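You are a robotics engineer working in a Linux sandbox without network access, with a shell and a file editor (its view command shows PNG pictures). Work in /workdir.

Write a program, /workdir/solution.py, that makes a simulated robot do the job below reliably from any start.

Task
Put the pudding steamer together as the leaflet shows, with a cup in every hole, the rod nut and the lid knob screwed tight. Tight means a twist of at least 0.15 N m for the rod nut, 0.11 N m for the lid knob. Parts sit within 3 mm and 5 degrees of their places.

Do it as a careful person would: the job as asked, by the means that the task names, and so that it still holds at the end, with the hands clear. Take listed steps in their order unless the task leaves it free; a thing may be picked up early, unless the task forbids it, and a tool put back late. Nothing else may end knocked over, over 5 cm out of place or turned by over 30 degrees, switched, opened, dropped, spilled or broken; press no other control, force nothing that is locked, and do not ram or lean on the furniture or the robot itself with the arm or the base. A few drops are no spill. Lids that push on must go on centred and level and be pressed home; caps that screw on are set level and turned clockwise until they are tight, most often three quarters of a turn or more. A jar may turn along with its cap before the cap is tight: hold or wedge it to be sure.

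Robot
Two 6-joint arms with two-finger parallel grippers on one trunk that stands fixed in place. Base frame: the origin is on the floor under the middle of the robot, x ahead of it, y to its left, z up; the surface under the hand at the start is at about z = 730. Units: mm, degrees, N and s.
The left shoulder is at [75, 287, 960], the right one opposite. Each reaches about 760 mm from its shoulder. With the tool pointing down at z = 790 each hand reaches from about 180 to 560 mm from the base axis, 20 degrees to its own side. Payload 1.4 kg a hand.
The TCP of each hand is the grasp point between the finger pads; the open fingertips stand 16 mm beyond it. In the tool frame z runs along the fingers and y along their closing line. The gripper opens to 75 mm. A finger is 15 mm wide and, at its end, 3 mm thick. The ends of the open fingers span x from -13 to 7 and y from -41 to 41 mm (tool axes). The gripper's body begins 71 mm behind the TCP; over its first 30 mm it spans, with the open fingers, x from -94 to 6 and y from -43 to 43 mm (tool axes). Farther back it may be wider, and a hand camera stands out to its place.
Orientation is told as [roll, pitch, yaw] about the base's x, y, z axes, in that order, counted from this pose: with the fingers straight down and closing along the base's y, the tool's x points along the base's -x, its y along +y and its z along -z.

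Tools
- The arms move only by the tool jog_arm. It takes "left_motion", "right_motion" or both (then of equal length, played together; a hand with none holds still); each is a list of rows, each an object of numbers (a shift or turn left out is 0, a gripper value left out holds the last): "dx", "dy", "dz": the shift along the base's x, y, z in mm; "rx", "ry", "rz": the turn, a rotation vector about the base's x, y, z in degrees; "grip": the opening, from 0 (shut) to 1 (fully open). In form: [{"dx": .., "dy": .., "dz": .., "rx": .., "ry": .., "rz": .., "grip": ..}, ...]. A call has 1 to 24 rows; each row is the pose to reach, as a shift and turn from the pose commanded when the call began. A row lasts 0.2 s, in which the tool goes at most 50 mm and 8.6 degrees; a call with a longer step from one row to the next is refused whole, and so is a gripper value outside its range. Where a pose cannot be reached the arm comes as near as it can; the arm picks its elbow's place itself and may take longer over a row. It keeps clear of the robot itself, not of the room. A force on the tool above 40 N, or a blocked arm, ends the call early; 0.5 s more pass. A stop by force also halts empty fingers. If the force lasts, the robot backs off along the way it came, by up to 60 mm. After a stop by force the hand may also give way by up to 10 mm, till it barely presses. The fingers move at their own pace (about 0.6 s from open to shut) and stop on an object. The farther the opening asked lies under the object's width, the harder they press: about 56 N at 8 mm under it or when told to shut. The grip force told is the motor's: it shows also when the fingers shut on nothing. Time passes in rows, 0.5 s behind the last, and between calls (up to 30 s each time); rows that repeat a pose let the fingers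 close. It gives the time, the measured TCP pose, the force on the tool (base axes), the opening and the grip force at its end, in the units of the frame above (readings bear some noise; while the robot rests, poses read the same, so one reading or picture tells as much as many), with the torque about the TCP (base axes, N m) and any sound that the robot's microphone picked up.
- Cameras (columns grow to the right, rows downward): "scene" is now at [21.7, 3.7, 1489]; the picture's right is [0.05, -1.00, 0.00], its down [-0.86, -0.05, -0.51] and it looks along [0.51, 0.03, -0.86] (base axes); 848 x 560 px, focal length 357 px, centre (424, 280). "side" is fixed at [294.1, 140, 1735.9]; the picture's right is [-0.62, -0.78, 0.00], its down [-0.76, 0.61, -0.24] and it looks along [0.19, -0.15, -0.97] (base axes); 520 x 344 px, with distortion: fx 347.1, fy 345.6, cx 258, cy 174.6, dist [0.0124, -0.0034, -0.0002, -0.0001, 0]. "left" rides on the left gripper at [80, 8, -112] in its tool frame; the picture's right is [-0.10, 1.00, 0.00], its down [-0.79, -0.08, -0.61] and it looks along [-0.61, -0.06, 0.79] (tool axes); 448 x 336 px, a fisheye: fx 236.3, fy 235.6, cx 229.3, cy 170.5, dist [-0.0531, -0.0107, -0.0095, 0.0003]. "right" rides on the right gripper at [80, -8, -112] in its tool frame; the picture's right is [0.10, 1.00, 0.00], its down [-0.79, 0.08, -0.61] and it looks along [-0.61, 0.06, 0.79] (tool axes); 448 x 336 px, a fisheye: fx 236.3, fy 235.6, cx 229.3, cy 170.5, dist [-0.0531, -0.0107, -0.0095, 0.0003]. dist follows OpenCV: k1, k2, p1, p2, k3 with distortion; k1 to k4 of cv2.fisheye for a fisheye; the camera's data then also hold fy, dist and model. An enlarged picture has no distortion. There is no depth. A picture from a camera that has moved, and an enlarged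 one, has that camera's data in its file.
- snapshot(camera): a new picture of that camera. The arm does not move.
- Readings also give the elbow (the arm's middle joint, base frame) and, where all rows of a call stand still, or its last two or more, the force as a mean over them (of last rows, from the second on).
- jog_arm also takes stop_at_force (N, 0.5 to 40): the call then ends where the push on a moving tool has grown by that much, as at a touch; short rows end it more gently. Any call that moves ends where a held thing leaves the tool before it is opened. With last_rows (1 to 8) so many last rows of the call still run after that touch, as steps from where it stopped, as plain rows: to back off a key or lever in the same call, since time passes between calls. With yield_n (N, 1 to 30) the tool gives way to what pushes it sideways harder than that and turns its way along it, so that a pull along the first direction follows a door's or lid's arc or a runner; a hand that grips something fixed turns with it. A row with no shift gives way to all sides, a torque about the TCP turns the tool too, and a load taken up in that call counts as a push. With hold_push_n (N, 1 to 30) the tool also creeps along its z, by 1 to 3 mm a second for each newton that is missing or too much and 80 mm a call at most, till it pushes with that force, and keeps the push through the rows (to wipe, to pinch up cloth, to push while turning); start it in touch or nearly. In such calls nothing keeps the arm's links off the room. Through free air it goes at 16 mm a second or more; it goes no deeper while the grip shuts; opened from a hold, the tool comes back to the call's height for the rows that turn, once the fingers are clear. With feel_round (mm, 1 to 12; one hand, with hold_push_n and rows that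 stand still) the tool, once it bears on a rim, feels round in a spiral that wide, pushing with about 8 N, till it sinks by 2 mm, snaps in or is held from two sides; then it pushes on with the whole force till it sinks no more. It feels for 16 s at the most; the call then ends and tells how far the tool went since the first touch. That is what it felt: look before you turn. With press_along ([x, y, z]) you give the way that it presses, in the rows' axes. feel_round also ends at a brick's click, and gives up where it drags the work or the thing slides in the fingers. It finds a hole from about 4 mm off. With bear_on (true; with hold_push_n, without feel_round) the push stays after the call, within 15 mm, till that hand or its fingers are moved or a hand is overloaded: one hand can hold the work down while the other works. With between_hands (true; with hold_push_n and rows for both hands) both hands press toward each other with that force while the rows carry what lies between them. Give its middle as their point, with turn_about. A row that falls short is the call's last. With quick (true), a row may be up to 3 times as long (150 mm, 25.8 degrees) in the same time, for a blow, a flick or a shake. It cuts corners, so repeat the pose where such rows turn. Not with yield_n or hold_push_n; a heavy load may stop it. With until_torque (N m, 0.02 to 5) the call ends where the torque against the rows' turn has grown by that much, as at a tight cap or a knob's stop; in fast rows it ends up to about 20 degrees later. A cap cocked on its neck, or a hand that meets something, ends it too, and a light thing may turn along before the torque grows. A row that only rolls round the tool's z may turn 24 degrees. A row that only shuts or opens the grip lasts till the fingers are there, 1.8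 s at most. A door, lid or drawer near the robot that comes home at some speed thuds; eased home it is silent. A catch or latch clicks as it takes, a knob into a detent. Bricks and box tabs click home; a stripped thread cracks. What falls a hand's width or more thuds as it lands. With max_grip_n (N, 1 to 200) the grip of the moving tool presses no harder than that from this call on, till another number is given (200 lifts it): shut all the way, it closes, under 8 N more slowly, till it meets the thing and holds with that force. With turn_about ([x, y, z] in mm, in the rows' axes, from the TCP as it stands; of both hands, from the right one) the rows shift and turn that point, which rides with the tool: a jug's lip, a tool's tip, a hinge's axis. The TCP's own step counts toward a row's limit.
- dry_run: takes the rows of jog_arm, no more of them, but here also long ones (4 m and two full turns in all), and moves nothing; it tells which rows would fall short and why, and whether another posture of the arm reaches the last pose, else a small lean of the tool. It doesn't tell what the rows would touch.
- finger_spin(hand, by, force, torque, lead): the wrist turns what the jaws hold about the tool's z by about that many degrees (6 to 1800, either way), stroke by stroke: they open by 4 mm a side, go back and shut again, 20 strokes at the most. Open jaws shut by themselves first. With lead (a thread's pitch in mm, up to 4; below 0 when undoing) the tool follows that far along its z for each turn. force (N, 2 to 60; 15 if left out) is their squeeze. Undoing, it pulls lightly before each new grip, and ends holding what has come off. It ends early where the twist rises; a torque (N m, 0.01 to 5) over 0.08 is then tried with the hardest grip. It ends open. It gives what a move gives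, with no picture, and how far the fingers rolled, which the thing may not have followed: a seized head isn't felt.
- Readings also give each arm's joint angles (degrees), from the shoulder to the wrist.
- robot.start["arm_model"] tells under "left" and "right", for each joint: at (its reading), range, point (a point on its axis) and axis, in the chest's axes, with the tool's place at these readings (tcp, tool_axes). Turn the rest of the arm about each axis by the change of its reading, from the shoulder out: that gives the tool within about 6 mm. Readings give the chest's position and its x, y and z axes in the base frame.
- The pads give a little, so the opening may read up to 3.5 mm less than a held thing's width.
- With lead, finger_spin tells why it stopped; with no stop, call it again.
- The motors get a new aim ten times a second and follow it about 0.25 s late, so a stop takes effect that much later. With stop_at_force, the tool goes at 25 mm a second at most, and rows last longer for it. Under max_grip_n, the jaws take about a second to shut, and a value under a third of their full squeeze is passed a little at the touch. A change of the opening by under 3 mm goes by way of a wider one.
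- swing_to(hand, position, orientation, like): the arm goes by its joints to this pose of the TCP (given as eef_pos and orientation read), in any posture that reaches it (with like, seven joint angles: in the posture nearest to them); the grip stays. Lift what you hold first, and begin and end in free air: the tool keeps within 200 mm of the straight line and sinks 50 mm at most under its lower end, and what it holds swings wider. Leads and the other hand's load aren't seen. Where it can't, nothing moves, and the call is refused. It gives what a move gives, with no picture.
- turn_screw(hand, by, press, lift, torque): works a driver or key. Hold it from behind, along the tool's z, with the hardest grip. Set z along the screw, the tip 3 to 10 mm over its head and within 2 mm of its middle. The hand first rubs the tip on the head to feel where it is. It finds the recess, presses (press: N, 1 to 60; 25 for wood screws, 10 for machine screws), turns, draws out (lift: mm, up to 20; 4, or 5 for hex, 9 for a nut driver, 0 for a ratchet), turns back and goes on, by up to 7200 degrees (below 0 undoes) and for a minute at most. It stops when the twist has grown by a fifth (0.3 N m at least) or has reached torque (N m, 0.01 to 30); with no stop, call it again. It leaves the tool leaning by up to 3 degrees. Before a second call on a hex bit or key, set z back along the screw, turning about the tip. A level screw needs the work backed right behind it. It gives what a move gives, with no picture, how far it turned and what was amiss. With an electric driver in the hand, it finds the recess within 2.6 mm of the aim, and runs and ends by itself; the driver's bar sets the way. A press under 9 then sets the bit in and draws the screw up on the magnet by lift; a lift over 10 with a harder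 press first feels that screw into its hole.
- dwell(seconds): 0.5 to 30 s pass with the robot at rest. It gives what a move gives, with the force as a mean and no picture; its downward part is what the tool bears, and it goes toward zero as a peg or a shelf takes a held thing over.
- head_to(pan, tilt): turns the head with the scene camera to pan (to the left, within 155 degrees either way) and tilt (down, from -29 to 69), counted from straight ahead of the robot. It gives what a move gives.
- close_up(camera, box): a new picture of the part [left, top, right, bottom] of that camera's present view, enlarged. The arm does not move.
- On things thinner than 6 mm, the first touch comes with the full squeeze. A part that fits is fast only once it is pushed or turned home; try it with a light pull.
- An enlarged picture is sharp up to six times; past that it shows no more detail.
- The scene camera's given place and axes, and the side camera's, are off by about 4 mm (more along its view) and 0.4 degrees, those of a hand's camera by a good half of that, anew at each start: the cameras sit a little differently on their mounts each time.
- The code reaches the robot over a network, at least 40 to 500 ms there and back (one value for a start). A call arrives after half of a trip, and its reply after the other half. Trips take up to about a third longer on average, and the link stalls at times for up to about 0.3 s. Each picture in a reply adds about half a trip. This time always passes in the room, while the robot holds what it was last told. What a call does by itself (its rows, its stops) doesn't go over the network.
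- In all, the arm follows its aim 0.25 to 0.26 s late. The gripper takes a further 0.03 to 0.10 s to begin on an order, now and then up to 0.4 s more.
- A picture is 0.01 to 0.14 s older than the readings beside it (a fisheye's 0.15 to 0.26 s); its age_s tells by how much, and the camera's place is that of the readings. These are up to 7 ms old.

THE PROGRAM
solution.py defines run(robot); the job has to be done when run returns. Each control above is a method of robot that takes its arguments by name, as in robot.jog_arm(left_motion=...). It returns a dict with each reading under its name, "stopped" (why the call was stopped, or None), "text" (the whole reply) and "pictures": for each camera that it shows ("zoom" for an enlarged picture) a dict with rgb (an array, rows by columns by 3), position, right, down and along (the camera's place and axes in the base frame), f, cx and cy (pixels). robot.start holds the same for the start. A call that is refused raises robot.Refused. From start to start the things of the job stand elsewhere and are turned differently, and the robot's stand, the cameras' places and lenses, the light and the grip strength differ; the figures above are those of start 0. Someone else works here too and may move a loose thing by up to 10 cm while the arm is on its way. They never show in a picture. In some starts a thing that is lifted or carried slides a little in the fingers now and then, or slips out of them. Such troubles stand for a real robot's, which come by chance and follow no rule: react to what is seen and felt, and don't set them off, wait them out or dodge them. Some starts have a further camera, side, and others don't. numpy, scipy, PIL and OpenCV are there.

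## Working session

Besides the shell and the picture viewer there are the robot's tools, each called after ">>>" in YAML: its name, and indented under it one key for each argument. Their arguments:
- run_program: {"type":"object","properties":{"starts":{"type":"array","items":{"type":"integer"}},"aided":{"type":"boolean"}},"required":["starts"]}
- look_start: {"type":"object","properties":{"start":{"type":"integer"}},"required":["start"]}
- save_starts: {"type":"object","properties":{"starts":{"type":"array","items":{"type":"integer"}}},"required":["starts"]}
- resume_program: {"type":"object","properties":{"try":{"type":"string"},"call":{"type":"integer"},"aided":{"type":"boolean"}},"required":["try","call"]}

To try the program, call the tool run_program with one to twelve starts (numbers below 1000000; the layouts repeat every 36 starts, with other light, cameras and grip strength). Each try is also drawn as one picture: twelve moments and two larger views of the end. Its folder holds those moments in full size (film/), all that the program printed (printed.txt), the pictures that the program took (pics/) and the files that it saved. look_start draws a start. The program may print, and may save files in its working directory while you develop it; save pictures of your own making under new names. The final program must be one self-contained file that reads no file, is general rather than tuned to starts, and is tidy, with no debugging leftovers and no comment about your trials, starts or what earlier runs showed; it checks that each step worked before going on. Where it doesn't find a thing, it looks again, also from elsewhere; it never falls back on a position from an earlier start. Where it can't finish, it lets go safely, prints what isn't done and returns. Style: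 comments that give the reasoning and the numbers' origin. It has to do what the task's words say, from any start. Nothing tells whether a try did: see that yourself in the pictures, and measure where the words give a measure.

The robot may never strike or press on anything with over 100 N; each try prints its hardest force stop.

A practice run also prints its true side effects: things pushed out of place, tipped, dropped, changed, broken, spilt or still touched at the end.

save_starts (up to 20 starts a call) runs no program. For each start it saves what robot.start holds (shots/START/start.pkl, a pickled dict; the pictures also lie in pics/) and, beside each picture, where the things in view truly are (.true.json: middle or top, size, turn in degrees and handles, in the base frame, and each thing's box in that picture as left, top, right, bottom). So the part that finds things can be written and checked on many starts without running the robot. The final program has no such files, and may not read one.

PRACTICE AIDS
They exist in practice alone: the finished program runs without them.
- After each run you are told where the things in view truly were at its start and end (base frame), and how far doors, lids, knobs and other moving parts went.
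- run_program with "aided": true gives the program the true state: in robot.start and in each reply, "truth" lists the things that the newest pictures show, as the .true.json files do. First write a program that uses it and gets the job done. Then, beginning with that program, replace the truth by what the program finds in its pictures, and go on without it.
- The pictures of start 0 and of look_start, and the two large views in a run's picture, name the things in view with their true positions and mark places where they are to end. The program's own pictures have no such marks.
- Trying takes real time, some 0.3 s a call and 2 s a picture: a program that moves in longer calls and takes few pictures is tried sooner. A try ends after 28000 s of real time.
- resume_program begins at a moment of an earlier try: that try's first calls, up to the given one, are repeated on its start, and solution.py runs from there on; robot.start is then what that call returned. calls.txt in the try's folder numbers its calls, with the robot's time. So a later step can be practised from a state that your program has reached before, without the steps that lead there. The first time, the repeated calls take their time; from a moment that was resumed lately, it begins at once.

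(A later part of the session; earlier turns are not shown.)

```bash
cd /workdir && ls . src dev runs && wc -l src/*.py dev/*.py solution.py && cat src/s1_geometry.py src/s2_parts.py
```

```text
.:
dev
pics
runs
shots
solution.py
src
start0

dev:
__pycache__
aid.py
ba.py
base.py
bundle.pkl
dims.py
err0.py
err1.py
err2.py
err3.py
fit0.py
fit1.py
geo1.py
kin.py
lib.py
mont.py
odd.py
t1.py
t2.py
t3.py
t4.py
t5.py
t6.py
t7.py
tr6.py

runs:
002_start0
003_start0
004_start0
004_start6
005_start6
006_start6
007_start6
008_start6
009_start0
010_start1
010_start10
010_start12
010_start15
010_start16
010_start17
010_start18
010_start19
010_start3
010_start8

src:
s1_geometry.py
s2_parts.py
s3_vision.py
s4_arm.py
s5_scene.py
s6_hands.py
   109 src/s1_geometry.py
   213 src/s2_parts.py
   222 src/s3_vision.py
   226 src/s4_arm.py
    33 src/s5_scene.py
   203 src/s6_hands.py
    38 dev/aid.py
    49 dev/ba.py
    84 dev/base.py
    58 dev/dims.py
    41 dev/err0.py
    18 dev/err1.py
    20 dev/err2.py
    10 dev/err3.py
    93 dev/fit0.py
    24 dev/fit1.py
    21 dev/geo1.py
    38 dev/kin.py
    38 dev/lib.py
    12 dev/mont.py
    14 dev/odd.py
    10 dev/t1.py
    17 dev/t2.py
    18 dev/t3.py
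    36 dev/t4.py
    26 dev/t5.py
    19 dev/t6.py
    32 dev/t7.py
     6 dev/tr6.py
    36 solution.py
  1764 total
import itertools

import cv2
import numpy as np

# ======================================================================================
# Geometry. Poses are 4 x 4 matrices; lengths are in mm and angles in degrees.
# ======================================================================================

UP = np.array([0.0, 0.0, 1.0])
DOWN = np.diag([-1.0, 1.0, -1.0])  # the tool's axes at orientation [0, 0, 0]
RANDOM = np.random.default_rng(0)


class Trouble(Exception):
    """A step did not work; the message says what was seen or felt."""


def turn(vector):
    """Rotation matrix of a rotation vector."""
    return cv2.Rodrigues(np.radians(np.asarray(vector, float)))[0]


def turn_of(matrix):
    """Rotation vector of a rotation matrix."""
    return np.degrees(cv2.Rodrigues(np.ascontiguousarray(matrix))[0].ravel())


def rx(angle):
    return turn([angle, 0, 0])


def ry(angle):
    return turn([0, angle, 0])


def rz(angle):
    return turn([0, 0, angle])


def pose(rotation=np.eye(3), place=(0, 0, 0)):
    result = np.eye(4)
    result[:3, :3], result[:3, 3] = rotation, place
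    return result


def inverse(frame):
    return pose(frame[:3, :3].T, -frame[:3, :3].T @ frame[:3, 3])


def carry(frame, points):
    """Points given in a frame, told in that frame's parent."""
    return np.asarray(points, float) @ frame[:3, :3].T + frame[:3, 3]


def shifted(frame, shift):
    return pose(frame[:3, :3], frame[:3, 3] + shift)


def turned(frame, rotation, pivot):
    return pose(rotation @ frame[:3, :3], rotation @ (frame[:3, 3] - pivot) + pivot)


def nudged(frame, step, pivot=None):
    """A pose after a step of three shifts and three turns, the turns about the pivot."""
    return shifted(turned(frame, turn(step[3:]), frame[:3, 3] if pivot is None else pivot), step[:3])


def step_between(start, end):
    return np.r_[end[:3, 3] - start[:3, 3], turn_of(end[:3, :3] @ start[:3, :3].T)]


def length(vector):
    return float(np.linalg.norm(vector))


def unit(vectors):
    return vectors / (np.linalg.norm(vectors, axis=-1, keepdims=True) + 1e-12)


def heading(vector):
    return float(np.degrees(np.arctan2(vector[1], vector[0])))


def toward(angle):
    """The level unit vector with this heading."""
    return rz(angle)[:, 0]


def wrap(angle, period=360.0):
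    return (angle + period / 2) % period - period / 2


def lean_of(frame):
    """The angle between a pose's z axis and the vertical."""
    return float(np.degrees(np.arccos(np.clip(frame[2, 2], -1, 1))))


def swing(start, end):
    """The shortest rotation that takes one unit vector to another."""
    axis = np.cross(start, end)
    return turn(unit(axis) * np.degrees(np.arctan2(length(axis), start @ end)))


def tool_axes(yaw, pitch):
    """The tool's axes with the closing line level and the fingers pitched forward from straight down."""
    return rz(yaw) @ ry(-pitch) @ DOWN


# ======================================================================================
# The steamer's parts. Each is a solid of revolution with its origin in the middle of its
# underside; the sizes were measured on the parts in enlarged pictures.
# ======================================================================================

TABLE = 730.0  # the height of the surface, as given
BOARD_THICKNESS = 12.0
BOARD_HALF = np.array([170.0, 319.5])

# Columns of an edge point: where it is, the way its edge runs, the way into the face it bounds,
# a point just off the surface for testing sight, whether that face is the brighter side (+1),
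# the darker (-1) or either (0), and by how many mm the drawing may be off.
PLACE, TANGENT, INWARD, PROBE, SHADE, SLACK = slice(0, 3), slice(3, 6), slice(6, 9), slice(9, 12), 12, 13


def edge_rows(place, tangent, inward, probe, shade, slack):
    columns = np.broadcast_arrays(place, tangent, inward, place + probe)
    return np.c_[np.hstack(columns), np.tile([shade, slack], (len(place), 1))]


def ring(radius, height, kind, shade=0, slack=0.1, centre=(0, 0)):
    """A circular edge: round a face that looks up ("top"), a hole in one ("hole"), or a wall's lower end ("foot")."""
    angles = np.linspace(0, 2 * np.pi, int(np.clip(10 * np.sqrt(radius) - 8, 6, 80)), endpoint=False)
    out = np.stack([np.cos(angles), np.sin(angles), 0 * angles], 1)
    inward, probe = {"top": (-out, 0.5 * UP), "hole": (out, 0.5 * UP), "foot": (UP, 0.5 * out)}[kind]
    return edge_rows([*centre, height] + radius * out, np.cross(UP, out), inward, probe, shade, slack)


def line(start, end, inward, shade=0, slack=0.1, spacing=3.0):
    start, end = np.array(start, float), np.array(end, float)
    count = max(2, int(length(end - start) / spacing))
    places = start + (np.arange(count)[:, None] + 0.5) / count * (end - start)
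    return edge_rows(places, unit(end - start), inward, 0.5 * UP - 0.5 * np.array(inward), shade, slack)


def rectangle(near, far, half_width, height, **style):
    """The outline of a level face that runs along x."""
    corners = np.array([[near, -half_width, height], [far, -half_width, height],
                        [far, half_width, height], [near, half_width, height]])
    return np.concatenate([line(a, b, np.cross(UP, unit(b - a)), **style)
                           for a, b in zip(corners, np.roll(corners, -1, 0))])


class Shape:
    """A turned shape: its outline as (radius, height), its edges, and walls whose contours show."""

    def __init__(self, outline, edges, walls=(), holes=(), dome=()):
        self.outline, self.edges = np.array(outline, float), np.concatenate(edges)
        self.walls, self.holes, self.dome = walls, holes, np.array(dome, float)
        self.radius, self.height = self.outline.max(0)
        # A map, in mm by radius and height, of the distance to the shape with all under it filled in.
        solid = np.zeros((200, 150), np.uint8)
        for (r0, z0), (r1, z1) in zip(self.outline, self.outline[1:]):
            cv2.fillPoly(solid, [np.int32(np.round([(r0, 50), (r0, z0 + 50), (r1, z1 + 50), (r1, 50)]))], 1)
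        self.distances = cv2.distanceTransform(1 - solid, cv2.DIST_L2, 5) - cv2.distanceTransform(solid, cv2.DIST_L2, 5)

    def distance(self, points):
        """How far points (in the shape's axes) are from it; below zero inside, and true up to 50 mm."""
        radius, height = np.hypot(points[:, 0], points[:, 1]), points[:, 2]
        return self.distances[np.clip(height + 50.5, 0, 199).astype(int), np.clip(radius + 0.5, 0, 149).astype(int)]

    def edges_from(self, frame, eye):
        """All edge points, with the contours as they run when seen from the eye."""
        rows = [self.edges]
        local = carry(inverse(frame), eye)
        for (r0, z0), (r1, z1), shade, slack in self.walls:
            taper = (r1 - r0) / (z1 - z0)
            cosine = (r0 + taper * (local[2] - z0)) / (length(local[:2]) + 1e-9)
            if abs(cosine) < 1:
                for side in (-1, 1):
                    out = toward(heading(local) + side * np.degrees(np.arccos(cosine)))
                    rows.append(line(r0 * out + z0 * UP, r1 * out + z1 * UP, -out, shade, slack, 2.5))
        for below, corner, above in zip(self.dome, self.dome[1:], self.dome[2:]):
            # A dome's contour runs where the slope below a corner and the slope above it face different ways.
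            points = ring(*corner, "top", 0, 0.4)
            out, sight = -points[:, INWARD], local - points[:, PLACE]
            facing = [(out * sight).sum(1) * dz - sight[:, 2] * dr > 0 for dr, dz in (corner - below, above - corner)]
            points[:, INWARD] -= UP
            points[:, PROBE] += 0.5 * out
            rows.append(points[facing[0] != facing[1]])
        rows = np.concatenate(rows)
        axes = frame[:3, :3].T
        return np.c_[carry(frame, rows[:, PLACE]), rows[:, TANGENT] @ axes, rows[:, INWARD] @ axes,
                     carry(frame, rows[:, PROBE]), rows[:, SHADE:]]

    def hides(self, points, eye):
        """Whether the shape stands between each point and the eye (both in its own axes)."""
        rays, middle = eye - points, UP * self.height / 2 - points
        share = np.clip((rays * middle).sum(1) / (rays ** 2).sum(1), 0, 1)
        near = np.linalg.norm(middle - share[:, None] * rays, axis=1) < np.hypot(self.radius, self.height / 2)
        result = np.zeros(len(points), bool)
        if len(self.outline) < 2 or not near.any():
            return result
        (x, y, z), (dx, dy, dz) = points[near].T[:, :, None], rays[near].T[:, :, None]
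        (r0, z0), (r1, z1) = self.outline[:-1].T, self.outline[1:].T
        level = z0 == z1
        taper = (r1 - r0) / np.where(level, 1, z1 - z0)
        radius, growth = r0 + taper * (z - z0), taper * dz
        a, b, c = dx * dx + dy * dy - growth ** 2, x * dx + y * dy - radius * growth, x * x + y * y - radius ** 2
        with np.errstate(invalid="ignore", divide="ignore"):
            for sign in (-1, 1):
                t = np.where(level, (z0 - z) / dz, (-b + sign * np.sqrt(b * b - a * c)) / a)
                hit_x, hit_y, hit_z = x + t * dx, y + t * dy, z + t * dz
                reach = np.hypot(hit_x, hit_y)
                hit = (t > 0) & (t < 1) & np.where(level, (reach - r0) * (reach - r1) < 0, (hit_z - z0) * (hit_z - z1) < 0)
                for hole_x, hole_y in self.holes:
                    hit &= np.hypot(hit_x - hole_x, hit_y - hole_y) > HOLE_RADIUS
                result[near] |= hit.any(1)
        return result


HOLE_RADIUS = 21.8
HOLES = [41.0 * toward(angle)[:2] for angle in (0, 120, 240)]
STEAM_HOLES = [radius * toward(angle + side)[:2] for angle in (60, 180, 300)
               for radius, side in ((30, 0), (44, 0), (58, 0), (56, 14), (56, -14))]
DOME = [(75.9, 1), (74.2, 58.9), (71.1, 65.1), (64.3, 69.8), (55.6, 74.6), (42, 80.3), (22, 85.3), (3, 87)]


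def plate_edges(height):
    return ([ring(69, height, "top", 1)] + [ring(HOLE_RADIUS, height, "hole", 1, centre=hole) for hole in HOLES]
            + [ring(2, height, "hole", 1, 0.2, hole) for hole in STEAM_HOLES])


def bore_edges(height):
    """The mouth of the tube or of the flat tier's hub: a bright face, a chamfer and the dark bore."""
    return [ring(8, height, "top", 1), ring(5.6, height, "hole", 1, 0.15), ring(4.4, height - 1.3, "hole", 1, 0.15)]


SHAPES = {
    "board": Shape([(0, 0)], [rectangle(-BOARD_HALF[0], BOARD_HALF[0], BOARD_HALF[1], 0, slack=1.0, spacing=15)]),
    "pan": Shape([(0, 0), (72, 0), (74, 36), (80, 38), (81, 45.3), (79, 45.3), (78, 39), (72, 38), (71, 2), (0, 2)],
                 [ring(81, 45.3, "top", 1, 0.3)]),
    "footed tier": Shape([(0, 23.7), (69, 23.7), (69, 25.7), (4, 25.7), (4, 92), (3, 93.4), (0, 93.4)],
                         plate_edges(25.7) + [ring(3, 93.4, "top", 1)], [((4, 28), (4, 91), 0, 0.1)], HOLES),
    "flat tier": Shape([(4.4, 0), (69, 0), (69, 2.2), (8, 2.2), (8, 16), (5.6, 16), (4.4, 14.7), (4.4, 0)],
                       plate_edges(2.2) + bore_edges(16), [((8, 3), (8, 16), 0, 0.1)], HOLES),
    "cup": Shape([(0, 0), (17, 0), (21, 19), (24.3, 21), (25.5, 31.3), (24, 31.3), (23, 22), (20, 20), (16, 1), (0, 1)],
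                 [ring(25.6, 31.3, "top", 1, 0.25), ring(24.3, 21, "foot", 0, 0.4), ring(17, 0, "foot", 0, 0.4)],
                 [((17, 0), (21, 19), 0, 0.4), ((24.3, 21), (25, 30), 0, 0.4)]),
    "tube": Shape([(4.4, 0), (8, 0), (8, 40), (5.6, 40), (4.4, 38.7), (4.4, 0)],
                  bore_edges(40) + [ring(8, 0, "foot")], [((8, 1), (8, 39), 0, 0.1)]),
    "nut": Shape([(4.1, 0), (9, 0), (9, 5), (12.4, 5), (12.4, 17), (11.5, 17.7), (4.1, 17.7), (4.1, 0)],
                 [ring(12.3, 17.2, "top", 1, 0.4), ring(4.1, 17.7, "hole", 1), ring(12.4, 5, "foot", 0, 0.4),
                  ring(9, 0, "foot", 0, 0.2)], [((12.5, 5), (12.5, 17), 0, 0.3), ((9, 0), (9, 5), 0, 0.2)]),
    "lid": Shape(DOME + [(3, 98), (0, 98)], [ring(75.9, 1, "foot", 0, 0.4)], [(*DOME[:2], 0, 0.4)], dome=DOME),
    "knob": Shape([(0, 0), (10.8, 0), (10.8, 12), (16, 14), (16, 24.2), (13.1, 27.2), (0, 27.2)],
                  [ring(13.1, 27.2, "top"), ring(16, 24.2, "top"), ring(16, 14, "foot", -1, 0.3),
                   ring(10.8, 0, "foot", -1, 0.3)], [((16, 14), (16, 24), -1, 0.1), ((10.8, 0), (10.8, 12), -1, 0.2)]),
}


class Gripper:
    """The gripper at one opening, in the tool's axes. A finger is a three-cornered plate: its edge on the
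    camera's side is straight, its end 10 mm wide and 3 mm thick, and its far edge slants back at 45 degrees."""

    def __init__(self, opening):
        self.half = opening / 2

    @staticmethod
    def thickness(depth):
        return np.interp(depth, [-50, -10, 16], [24, 7.7, 2.9])

    def edges_from(self, frame, eye):
        """The fingers' outline as the hand's camera sees it; this is only used in the tool's axes."""
        rows = []
        for side in (-1, 1):
            tip, knee, root = ([5.5, side * (self.half + self.thickness(z)), z] for z in (16, -10, -30))
            across = np.array([0, side, 0])
            rows += [line(tip, knee, -across, -1, 0.2, 1.5), line(knee, root, -across, -1, 0.3, 1.5),
                     line([5.5, side * self.half, 16], tip, -UP, -1, 0.1, 0.5),
                     line([-4.5, side * self.half, 16], [-40, side * self.half, -20], across, -1, 0.3)]
        return np.concatenate(rows)

    def hides(self, points, eye):
        """Whether a finger or the body, each grown by 1.5 mm, stands between each point and the eye."""
        blocks = [[((1, 0, 0), 7), ((0, 0, 1), 17.5), ((-1, 0, 1.1), 24), ((0, -side, 0), 1.5 - self.half),
                   ((0, side, 0.3), self.half + 9.2), ((0, 0, -1), 70)] for side in (-1, 1)]
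        blocks.append([((1, 0, 0), 9), ((-1, 0, 0), 96), ((0, 1, 0), 65), ((0, -1, 0), 65), ((0, 0, 1), -56), ((0, 0, -1), 200)])
        result = np.zeros(len(points), bool)
        for block in blocks:
            normals, limits = (np.array(column, float) for column in zip(*block))
            rate = (eye - points) @ normals.T + 1e-9
            crossing = (limits - points @ normals.T) / rate
            result |= np.where(rate < 0, crossing, 0).max(1).clip(0) < np.where(rate > 0, crossing, 1).min(1).clip(None, 1)
        return result

    def points(self):
        """Points on the fingers, the body and the camera, for keeping clear of things."""
        rim = [(5.5, z) for z in range(16, -57, -8)] + [(-4.5 - s, 16 - s) for s in range(0, 45, 5)] + [(-64, -38), (-80, -48)]
        fingers = [(x, side * (self.half + outer * self.thickness(z)), z) for x, z in rim for side in (-1, 1) for outer in (0, 1)]
        body = itertools.product((-94, -70, -45, -20, 6), (-50, -25, 0, 25, 50), (-58, -100))
        camera = itertools.product((65, 82, 99), (-22, 0, 22), (-100, -118, -136))
        return np.array(fingers + list(body) + list(camera), float)


KNOWN = np.array([0.4, 0.4, 0.2, 0.15, 0.15, 0.3])  # the doubt in the pose of a part at rest that has been seen well


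class Body:
    """Anything with a pose; a part also has a name and a shape."""

    def __init__(self, frame, name=None, shape=None):
        self.pose, self.name, self.shape = frame, name, shape or SHAPES.get(name)
        self.doubt = KNOWN  # standard deviations of the pose: three shifts and three turns, in the base's axes

    def place(self, height=0.0):
        """The point on its axis at this height."""
        return carry(self.pose, height * UP)

    def middle(self):
        return self.place(self.shape.height / 2)
```

```bash
cd /workdir && cat src/s3_vision.py src/s4_arm.py
```

```text
# ======================================================================================
# Seeing. Everything is measured in one way: the edges of known shapes are drawn into a
# picture, and the poses that are free are changed till they lie on the picture's edges.
# ======================================================================================

class Picture:
    """One picture with its lens, and its edges at several scales."""

    def __init__(self, data):
        self.rgb = np.asarray(data["rgb"])
        self.height, self.width = self.rgb.shape[:2]
        self.focal = np.array([data["f"], data.get("fy", data["f"])], float)
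        self.centre = np.array([data["cx"], data["cy"]], float) - 0.5  # told from a pixel's corner
        self.fisheye = data["dist"] if data.get("model") == "fisheye" else None
        left, _, right = np.linalg.svd(np.array([data["right"], data["down"], data["along"]]).T)
        self.pose = pose(left @ right, data["position"])
        # Brightness, and blue against red: the hue tells steel from the board and from wood
        # even where they are equally bright. Red and green weigh most, as the board is blue.
        red, green, blue = np.moveaxis(self.rgb.astype(np.float32), 2, 0)
        self.tones = np.dstack([0.5 * red + 0.4 * green + 0.1 * blue, 0.9 * (blue - red)])
        self.slopes = self.slopes_of(self.tones, 0.8)
        self.fields = {}

    @staticmethod
    def slopes_of(tones, blur):
        smooth = cv2.GaussianBlur(tones, (0, 0), blur)
        return np.dstack([cv2.Scharr(smooth, cv2.CV_32F, 1, 0), cv2.Scharr(smooth, cv2.CV_32F, 0, 1)]) / 32

    def field(self, level):
        """Edge directions at 1 / 2^level of the size: two channels unsigned, two signed."""
        if level not in self.fields:
            tones = self.tones
            for _ in range(level):
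                tones = cv2.pyrDown(tones)
            slopes = self.slopes_of(tones, 0.7)
            across, along = slopes[..., :2], slopes[..., 2:]
            power = (slopes ** 2).sum(2) + 4.0 ** 2  # grain gives slopes of up to about 4 levels a pixel
            field = np.dstack([(across ** 2 - along ** 2).sum(2) / power, 2 * (across * along).sum(2) / power,
                               across[..., 0] / np.sqrt(power), along[..., 0] / np.sqrt(power)])
            self.fields[level] = cv2.GaussianBlur(field, (0, 0), 0.8)
        return self.fields[level]

    def project(self, points):
        """Pixels of points given in the camera's axes; those out of the lens's field land far outside."""
        flat, depth = points[..., :2], points[..., 2:]
        if self.fisheye is None:
            return np.where(depth > 5, self.centre + self.focal * flat / np.maximum(depth, 5), -1e4)
        radius = np.linalg.norm(flat, axis=-1, keepdims=True) + 1e-9
        angle = np.arctan2(radius, depth)
        bent = angle * (1 + sum(k * angle ** (2 * i + 2) for i, k in enumerate(self.fisheye)))
        return np.where(angle < 1.0, self.centre + self.focal * flat * bent / radius, -1e4)  # black from 1.03 rad on

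    def inside(self, pixels, margin=3):
        return ((pixels > margin) & (pixels < [self.width - 1 - margin, self.height - 1 - margin])).all(-1)


def sample(image, pixels):
    """Values of an image at a two-dimensional array of pixels."""
    return cv2.remap(image, pixels.astype(np.float32), None, cv2.INTER_LINEAR, borderMode=cv2.BORDER_CONSTANT)


class Freedom:
    """How some bodies may have moved together: each column of the basis is one standard deviation."""

    def __init__(self, bodies, basis, pivot=None):
        self.bodies = bodies
        self.pivot = bodies[0].pose[:3, 3].copy() if pivot is None else pivot
        basis = np.asarray(basis, float)
        self.basis = np.diag(basis)[:, basis > 0] if basis.ndim == 1 else basis


class Fit:
    """The poses that make the drawn edges of some parts meet the edges in pictures from one camera."""

    def __init__(self, pictures, camera, parts, freedoms, screens=()):
        self.pictures, self.camera, self.parts, self.freedoms = pictures, camera, list(parts), freedoms
        self.screens = list(screens)
        self.columns = np.cumsum([0] + [freedom.basis.shape[1] for freedom in freedoms])
        self.state = np.zeros(self.columns[-1])  # in standard deviations
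        self.spread = np.eye(len(self.state))
        self.views = []

    def pose_of(self, body):
        result = body.pose
        for freedom, first, last in zip(self.freedoms, self.columns, self.columns[1:]):
            if body in freedom.bodies:
                result = nudged(result, freedom.basis @ self.state[first:last], freedom.pivot)
        return result

    def draw(self):
        """Find the edge points in sight, their pixels, and how these move with the state."""
        camera = self.pose_of(self.camera)
        eye, to_camera = camera[:3, 3], inverse(camera)
        poses = {body: self.pose_of(body) for body in self.parts + self.screens}
        edges = [part.shape.edges_from(poses[part], eye) for part in self.parts]
        owner = np.repeat(np.arange(len(edges)), [len(rows) for rows in edges])
        edges = np.concatenate(edges)
        wanted = np.any([picture.inside(picture.project(carry(to_camera, edges[:, PLACE])))
                         for picture in self.pictures], axis=0)
        for body, frame in poses.items():
            if body in self.parts and isinstance(body.shape, Gripper):
                continue  # only its outline is drawn
            back = inverse(frame)
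            wanted[wanted] = ~body.shape.hides(carry(back, edges[wanted, PROBE]), carry(back, eye))
        edges, owner = edges[wanted], owner[wanted]
        motion = np.zeros((len(edges), 3, len(self.state)))
        for freedom, first, last in zip(self.freedoms, self.columns, self.columns[1:]):
            share = np.array([float(part in freedom.bodies) - (self.camera in freedom.bodies) for part in self.parts])
            lever = (edges[:, PLACE] - freedom.pivot)[:, :, None]
            swept = np.cross(np.radians(freedom.basis[3:])[None], lever, axis=1)
            motion[:, :, first:last] = share[owner, None, None] * (freedom.basis[:3] + swept)
        self.views = []
        for picture in self.pictures:
            pixels = picture.project(carry(to_camera, edges[:, PLACE]))
            seen = picture.inside(pixels)
            rows, pixels = edges[seen], pixels[seen]
            lens = np.stack([picture.project(carry(to_camera, rows[:, PLACE] + 0.01 * axis)) - pixels
                             for axis in np.eye(3)], axis=2) / 0.01
            normal = unit(np.einsum("nij,nj->ni", lens, rows[:, TANGENT])) @ [[0, 1], [-1, 0]]
            normal *= np.where(np.einsum("ni,nij,nj->n", normal, lens, rows[:, INWARD]) < 0, -1, 1)[:, None]
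            self.views.append(dict(picture=picture, pixels=pixels, normal=normal, owner=owner[seen],
                                   motion=lens @ motion[seen], edges=rows,
                                   noise=np.hypot(0.3, rows[:, SLACK] * np.linalg.norm(lens, axis=(1, 2)) / 1.4)))

    def score(self, steps, blur):
        """How well edges of the right direction lie under the drawn ones, for each trial step."""
        total, count = np.zeros(len(steps)), 0
        for view in self.views:
            if not len(view["pixels"]):
                continue
            every = slice(None, None, 1 + len(view["pixels"]) // 250)
            zoom = view["picture"].focal[0] / min(picture.focal[0] for picture in self.pictures)
            level = int(np.clip(np.round(np.log2(blur * zoom)), 0, 4))
            pixels = view["pixels"][every] + np.einsum("nij,kj->kni", view["motion"][every], steps, optimize=True)
            x, y = view["normal"][every].T
            shade = view["edges"][every, SHADE]
            wanted = np.stack([x * x - y * y, 2 * x * y, shade * x, shade * y], 1).astype(np.float32)
            total += sample(view["picture"].field(level), pixels / 2 ** level).reshape(len(steps), -1) @ wanted.ravel()
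            count += len(wanted)
        return total / max(count, 1)

    def search(self):
        """Try random states from the whole doubt, then ever nearer round the best, on ever finer edges."""
        self.draw()
        widest = min(picture.focal[0] for picture in self.pictures)
        rows = np.concatenate([np.einsum("ni,nij->nj", view["normal"], view["motion"])
                               * widest / view["picture"].focal[0] for view in self.views])
        if len(rows) < 8:
            return self
        power, ways = np.linalg.eigh(rows.T @ rows / len(rows))
        effect = np.sqrt(np.maximum(power, 1e-9))  # pixels for one standard deviation along each way
        finest = widest / max(picture.focal[0] for picture in self.pictures)
        blur, seeds, width = max(effect.max() / 4, finest), np.zeros((1, len(effect))), 1.3 * np.ones(len(effect))
        tries = int(np.clip(150 * np.prod(np.maximum(effect / blur, 1)), 200, 5000))
        while True:
            steps = seeds[:, None] + RANDOM.normal(size=(len(seeds), tries, len(effect))) * width * (effect > blur / 3)
            steps[:, 0] = seeds
            steps = steps.reshape(-1, len(effect))
            merit = self.score(steps @ ways.T, blur) - 0.004 * ((self.state + steps @ ways.T) ** 2).sum(1)
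            order = np.argsort(-merit)
            kept = [order[0]]
            for index in order[1:300]:
                if len(kept) < 8 and np.linalg.norm((steps[kept] - steps[index]) * effect, axis=1).min() > 1.5 * blur:
                    kept.append(index)
            if blur < 0.75 * finest:
                break
            seeds, tries, width, blur = steps[kept], 120, np.minimum(0.7, 0.6 * blur / effect), blur * 0.6
        self.state = self.state + ways @ steps[order[0]]
        return self

    @staticmethod
    def match(view, reach):
        """Distance along each normal to the likeliest edge within reach, and that edge's strength."""
        offsets = np.linspace(-1, 1, 25) * reach[:, None]
        slopes = sample(view["picture"].slopes, view["pixels"][:, None] + offsets[..., None] * view["normal"][:, None])
        x, y = view["normal"].T[:, :, None, None]
        across, along = slopes[..., :2] * x + slopes[..., 2:] * y, slopes[..., 2:] * x - slopes[..., :2] * y
        strength = np.linalg.norm(across, axis=2)
        merit = np.sqrt(np.maximum(strength - np.linalg.norm(along, axis=2), 0))
        merit *= np.where(across[..., 0] * view["edges"][:, SHADE, None] < 0, 0.4, 1.0)
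        merit *= np.exp(-(offsets / reach[:, None]) ** 2)
        peak = (strength[:, 1:-1] >= strength[:, :-2]) & (strength[:, 1:-1] > strength[:, 2:])
        best, each = (merit[:, 1:-1] * peak).argmax(1) + 1, np.arange(len(reach))
        before, at, after = (strength[each, best + k] for k in (-1, 0, 1))
        fine = np.clip(0.5 * (before - after) / (before - 2 * at + after - 1e-9), -1, 1) * reach / 12
        found = peak[each, best - 1] & (at > 1.5 * np.linalg.norm(along[each, best], axis=1))
        return offsets[each, best] + fine, at * found

    def refine(self, reaches=(5, 3.5, 2.5, 2, 2)):
        """Least squares on the distances to the nearest edges; those far off count for little."""
        for reach in reaches:
            self.draw()
            self.views = [view for view in self.views if len(view["pixels"])]
            if not self.views:
                break
            for view in self.views:
                view["gap"], view["strength"] = self.match(view, reach + 1.5 * view["noise"])
                view["rows"] = np.einsum("ni,nij->nj", view["normal"], view["motion"])
            rows, gap, noise, strength, owner = (np.concatenate([view[key] for view in self.views])
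                                                 for key in ("rows", "gap", "noise", "strength", "owner"))
            # A part's errors go together, so however many points it has, they count as 30 at most.
            trust = strength ** 2 / (strength ** 2 + 5.0 ** 2)
            trust *= np.minimum(1, 30 / (np.bincount(owner, trust) + 1e-9))[owner] / noise ** 2
            step = np.zeros(len(self.state))
            for tolerance in (0.6 * reach, 0.4 * reach, 0.25 * reach, 0.2 * reach):
                weight = trust / (1 + ((gap - rows @ step) / (tolerance + 1.5 * noise)) ** 2) ** 2
                self.spread = np.linalg.inv(rows.T @ (rows * weight[:, None]) + np.eye(len(step)))
                step = self.spread @ (rows.T @ (weight * gap) - self.state)
            self.state = self.state + step
            for view in self.views:
                view["met"] = (view["strength"] > 2.5) & (abs(view["gap"] - view["rows"] @ step) < 0.4 + 1.5 * view["noise"])
        return self

    def count(self, part):
        return sum(int((view["owner"] == self.parts.index(part)).sum()) for view in self.views)

    def support(self, part):
        """The share of a part's edge points in sight that lie on an edge of the picture."""
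        met = sum(int(view["met"][view["owner"] == self.parts.index(part)].sum()) for view in self.views)
        return met / max(self.count(part), 10)


# ======================================================================================
# The arms. Their readings are off by up to 10 mm and 6 degrees, so each arm learns its own
# errors from its camera, and all poses below are true ones unless they are called "read".
# ======================================================================================

# Joint ranges and link lengths are those of robot.start["arm_model"]; its third joint never moves.
JOINT_RANGE = np.array([[-148, 173], [-88, 118], [2, 175], [-88, 88], [2, 178], [-118, 118]], float)
UPPER_ARM, FOREARM, WRIST, HAND = 264.0, np.array([245.0, 0, 60]), 74.0, np.array([44.0, 0, 166.35])
FULL_OPENING = 75.0

# What an arm's errors are made of, each with its usual size and its spread. The load is the hand's own
# weight: it bends the joints, and lays the two last ones against one side of their play.
ERROR_GROUPS = dict(zero=([0, 0, 1, 0, 0, 0], [1.5, 1.5, 1.8, 2.2, 1.5, 2.2]), bend=([0, -0.2, 0.7, 1, 3], [0.3, 0.5, 1, 1, 3]),
                    play=([0, 0], [0.2, 0.2]), frame=([2, 0, 0, 0, -0.8, 0], [5, 5, 4, 0.4, 0.4, 0.5]),
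                    tool=([0] * 6, [1.2, 1.2, 1.2, 0.3, 0.3, 0.3]), local=([0] * 6, [0.9, 0.9, 0.7, 0.2, 0.2, 0.2]))
USUAL_ERRORS, ERROR_SPREAD = (np.concatenate(column).astype(float) for column in zip(*ERROR_GROUPS.values()))
LOCAL = slice(-6, None)  # what no joint error explains holds only near the posture in which it was seen


class Link:
    """The robot, with its newest readings."""

    def __init__(self, robot):
        self.robot, self.readings = robot, robot.start

    def call(self, control, **arguments):
        try:
            reply = getattr(self.robot, control)(**arguments)
        except self.robot.Refused as refusal:
            raise Trouble(f"{control} was refused: {refusal}") from None
        if "left_eef_pos" in reply:
            self.readings = reply
        return reply

    def snapshot(self, camera):
        return self.call("snapshot", camera=camera)["pictures"][camera]

    def close_up(self, camera, box):
        return self.call("close_up", camera=camera, box=[int(edge) for edge in box])["pictures"]["zoom"]


class Arm:
    def __init__(self, link, name):
        self.link, self.name, self.side = link, name, 1 if name == "left" else -1
        self.shoulder = np.array(link.readings["chest position"]) + [60, 300 * self.side, 0]
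        self.aim = self.read()  # the pose last commanded, from which a call's rows are counted
        self.sag = np.zeros(6)  # how far the arm comes to rest from its aim when it arrives from above
        self.errors, self.doubt = USUAL_ERRORS.copy(), np.diag(ERROR_SPREAD ** 2)
        self.seen_at = self.joints()
        self.mount = inverse(self.aim) @ Picture(link.readings["pictures"][name]).pose  # the camera, in the tool's axes
        self.held = None  # the part in the fingers, with its pose in the tool's axes

    # ---- readings ----

    def reading(self, what):
        return self.link.readings[f"{self.name}_{what}"]

    def read(self):
        roll, pitch, yaw = self.reading("orientation")
        return pose(rz(yaw) @ ry(pitch) @ rx(roll) @ DOWN, self.reading("eef_pos"))

    def joints(self):
        joints = self.inverse_kinematics(self.read())
        return np.delete(self.reading("joint angles"), 2) if joints is None else joints

    def opening(self):
        return self.reading("width")

    def pose(self):
        return self.true_pose(self.joints())

    # ---- kinematics ----

    def chain(self, joints):
        """The tool's pose, and for joints 2 to 6 a point on the axis and the axis."""
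        swivel = rz(-self.side * joints[0])
        forward = swivel @ ry(joints[1:4].sum() - 180)
        second = self.shoulder + 20 * swivel[:, 0]
        elbow = second + swivel @ ry(joints[1]) @ (UPPER_ARM * UP)
        fourth = elbow + swivel @ ry(joints[1] + joints[2] - 90) @ FOREARM
        wrist = fourth - WRIST * forward[:, 2]
        axes = forward @ rx(self.side * (joints[4] - 90)) @ rz(self.side * joints[5]) @ DOWN
        return (pose(axes, wrist + axes @ HAND), np.array([second, elbow, fourth, wrist, wrist]),
                np.array([swivel[:, 1]] * 3 + [self.side * forward[:, 0], -self.side * axes[:, 2]]))

    def inverse_kinematics(self, read):
        wrist = read[:3, 3] - read[:3, :3] @ HAND - self.shoulder
        swivel = heading(wrist)
        rest = rz(-swivel) @ read[:3, :3] @ DOWN
        pitch = np.arctan2(rest[0, 2], rest[2, 2])
        out, up = length(wrist[:2]) - 20 + WRIST * np.sin(pitch), wrist[2] + WRIST * np.cos(pitch)
        forearm = length(FOREARM)
        cosine = (out ** 2 + up ** 2 - UPPER_ARM ** 2 - forearm ** 2) / (2 * UPPER_ARM * forearm)
        if abs(cosine) >= 1:
            return None
        bend = np.arccos(cosine)
        second = np.degrees(np.arctan2(out, up) - np.arctan2(forearm * np.sin(bend), UPPER_ARM + forearm * cosine))
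        third = np.degrees(bend + np.arctan2(FOREARM[2], FOREARM[0]))
        return np.array([-self.side * swivel, second, third, np.degrees(pitch) + 180 - second - third,
                         90 - self.side * np.degrees(np.arcsin(rest[1, 2])), self.side * heading(rest[1, 1::-1])])

    def true_pose(self, joints, errors=None):
        if errors is None:
            errors = self.errors.copy()
            errors[LOCAL] *= self.nearness(joints)
        zero, bend, play, frame, tool, local = np.split(errors, [6, 11, 13, 19, 25])
        read, points, axes = self.chain(joints)
        # The weights (N) of upper arm, forearm, wrist and hand are rough: only the course of the load matters.
        weights, places = np.array([10, 9, 4.5, 10]), np.r_[(points[:3] + points[1:4]) / 2, [carry(read, [-39, 0, -96])]]
        levers = places[None] - points[:, None]
        borne = weights * (np.arange(4) >= np.array([0, 1, 2, 3, 3])[:, None])
        load = (borne * (levers[..., 0] * axes[:, None, 1] - levers[..., 1] * axes[:, None, 0])).sum(1) / 1000
        bent = joints + zero + np.r_[0, bend * load] + np.r_[0, 0, 0, 0, play * np.tanh(load[3:] / [0.05, 0.01])]
        result = self.chain(bent)[0] @ pose(turn(tool[3:]), tool[:3])
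        return nudged(nudged(result, frame, np.array([450, 0, TABLE + 100])), local)

    def nearness(self, joints):
        return np.exp(-(length(joints - self.seen_at) / 35) ** 2)

    def joints_for(self, goal, margin=0.0):
        """The joint readings that put the tool truly at the goal; None if it is out of reach."""
        read = goal
        for _ in range(3):
            joints = self.inverse_kinematics(read)
            if joints is None:
                return None
            read = goal @ inverse(self.true_pose(joints)) @ read
        joints = self.inverse_kinematics(read)
        if joints is None or (abs(joints - JOINT_RANGE.mean(1)) > np.ptp(JOINT_RANGE, axis=1) / 2 - margin).any():
            return None
        # The elbow is straight at 14 degrees; near there the hand can hardly be steered.
        return joints if joints[2] > 20 + 3 * margin else None

    def reaches(self, *goals, margin=4.0):
        return all(self.joints_for(goal, margin) is not None for goal in goals)

    # ---- learning the errors ----

    def expect(self):
        """The tool's pose now, its covariance, and how it depends on the errors."""
        joints = self.joints()
        fade = np.ones(len(self.errors))
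        fade[LOCAL] = 0.9 * self.nearness(joints)
        self.errors = self.errors * fade
        self.doubt = self.doubt * np.outer(fade, fade) + np.diag((1 - fade ** 2) * ERROR_SPREAD ** 2)
        self.seen_at = joints
        now = self.true_pose(joints, self.errors)
        slopes = np.array([step_between(now, self.true_pose(joints, self.errors + 0.05 * change)) / 0.05
                           for change in np.eye(len(self.errors))]).T
        return now, slopes @ self.doubt @ slopes.T, slopes

    def learn(self, slopes, before, step, after):
        """Take in that the tool was seen a step from where it was expected, and its covariance shrank."""
        gain = self.doubt @ slopes.T @ np.linalg.inv(before)
        self.errors = self.errors + gain @ step
        self.doubt = self.doubt - gain @ (before - after) @ gain.T

    # ---- moving ----

    def send(self, aims, grip=None, **options):
        """Command these read poses, one a row. Returns the last reply."""
        for first in range(0, len(aims), 24):
            rows = [dict(zip(("dx", "dy", "dz", "rx", "ry", "rz"), step_between(self.aim, aim).tolist()))
                    for aim in aims[first:first + 24]]
            if grip is not None:
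                rows[0]["grip"] = float(np.clip(grip / FULL_OPENING, 0, 1))
            reply = self.link.call("jog_arm", **{f"{self.name}_motion": rows}, **options)
            self.aim = aims[first + len(rows) - 1]
            if reply["stopped"]:
                self.aim = nudged(self.read(), -self.sag)
                break
        return reply

    def follow(self, postures, pace=35.0, grip=None, **options):
        """Go by the joints through these postures, at most pace mm and 7.5 degrees a row."""
        aims, start = [], self.inverse_kinematics(nudged(self.aim, self.sag))
        start, last = self.joints() if start is None else start, self.aim
        for end in postures:
            for count in itertools.count(1):
                leg = [nudged(self.chain(start + (end - start) * (k + 1) / count)[0], -self.sag) for k in range(count)]
                steps = np.array([step_between(a, b) for a, b in zip([last] + leg, leg)])[count > 12:]
                if np.linalg.norm(steps[:, :3], axis=1).max() < pace and np.linalg.norm(steps[:, 3:], axis=1).max() < 7.5:
                    break
            aims, start, last = aims + leg, end, leg[-1]
        return self.send(aims + [last], grip, **options)  # the last pose twice, to be at rest for a picture

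    def postures(self, goals):
        postures = [self.joints_for(goal) for goal in goals]
        if any(joints is None for joints in postures):
            raise Trouble(f"the {self.name} arm cannot reach {np.round(goals[-1][:3, 3])}")
        return postures

    def straight(self, start, goal):
        step = step_between(start, goal)
        count = 1 + int(max(length(step[:3]) / 15, length(step[3:]) / 7))
        return [nudged(start, step * (k + 1) / count) for k in range(count)]

    def slide(self, goal, pace=15.0, grip=None, **options):
        """Go to the goal along a straight line."""
        start = self.inverse_kinematics(nudged(self.aim, self.sag))
        start = self.pose() if start is None else self.true_pose(start)
        return self.follow(self.postures(self.straight(start, goal)), pace, grip, **options)

    def come_down(self, goal, rise=12.0):
        """Arrive at the goal from above, so that friction holds each joint back on a known side."""
        end, above = self.postures([goal, shifted(goal, rise * UP)])
        way = above - end
        # Joints that a descent hardly moves get a run-up too, of about twice their dead band.
        way = np.where(way < -0.1, -1, 1) * np.maximum(abs(way), [0.5, 1.2, 1.2, 1.2, 1.0, 0.8])
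        return [end + way, end + way, end + way / 2, end]

    def land(self, goal, tolerance=1.5, tries=4, point=(0, 0, 0)):
        """Bring a point of the tool to rest at its goal in free air. Returns by how far it missed, sideways."""
        for _ in range(tries):
            self.follow(self.come_down(goal), 7.0)
            miss = step_between(goal, self.pose())
            self.sag = self.sag + miss * (1.0 if length(miss[:3]) > 2.5 else 0.7)
            gap = carry(self.pose(), point) - carry(goal, point)
            if length(gap[:2]) < tolerance and abs(gap[2]) < 2 * tolerance:
                break
        return length(gap[:2])

    def grip(self, opening, force=200.0):
        return self.send([self.aim], opening, max_grip_n=force)
```

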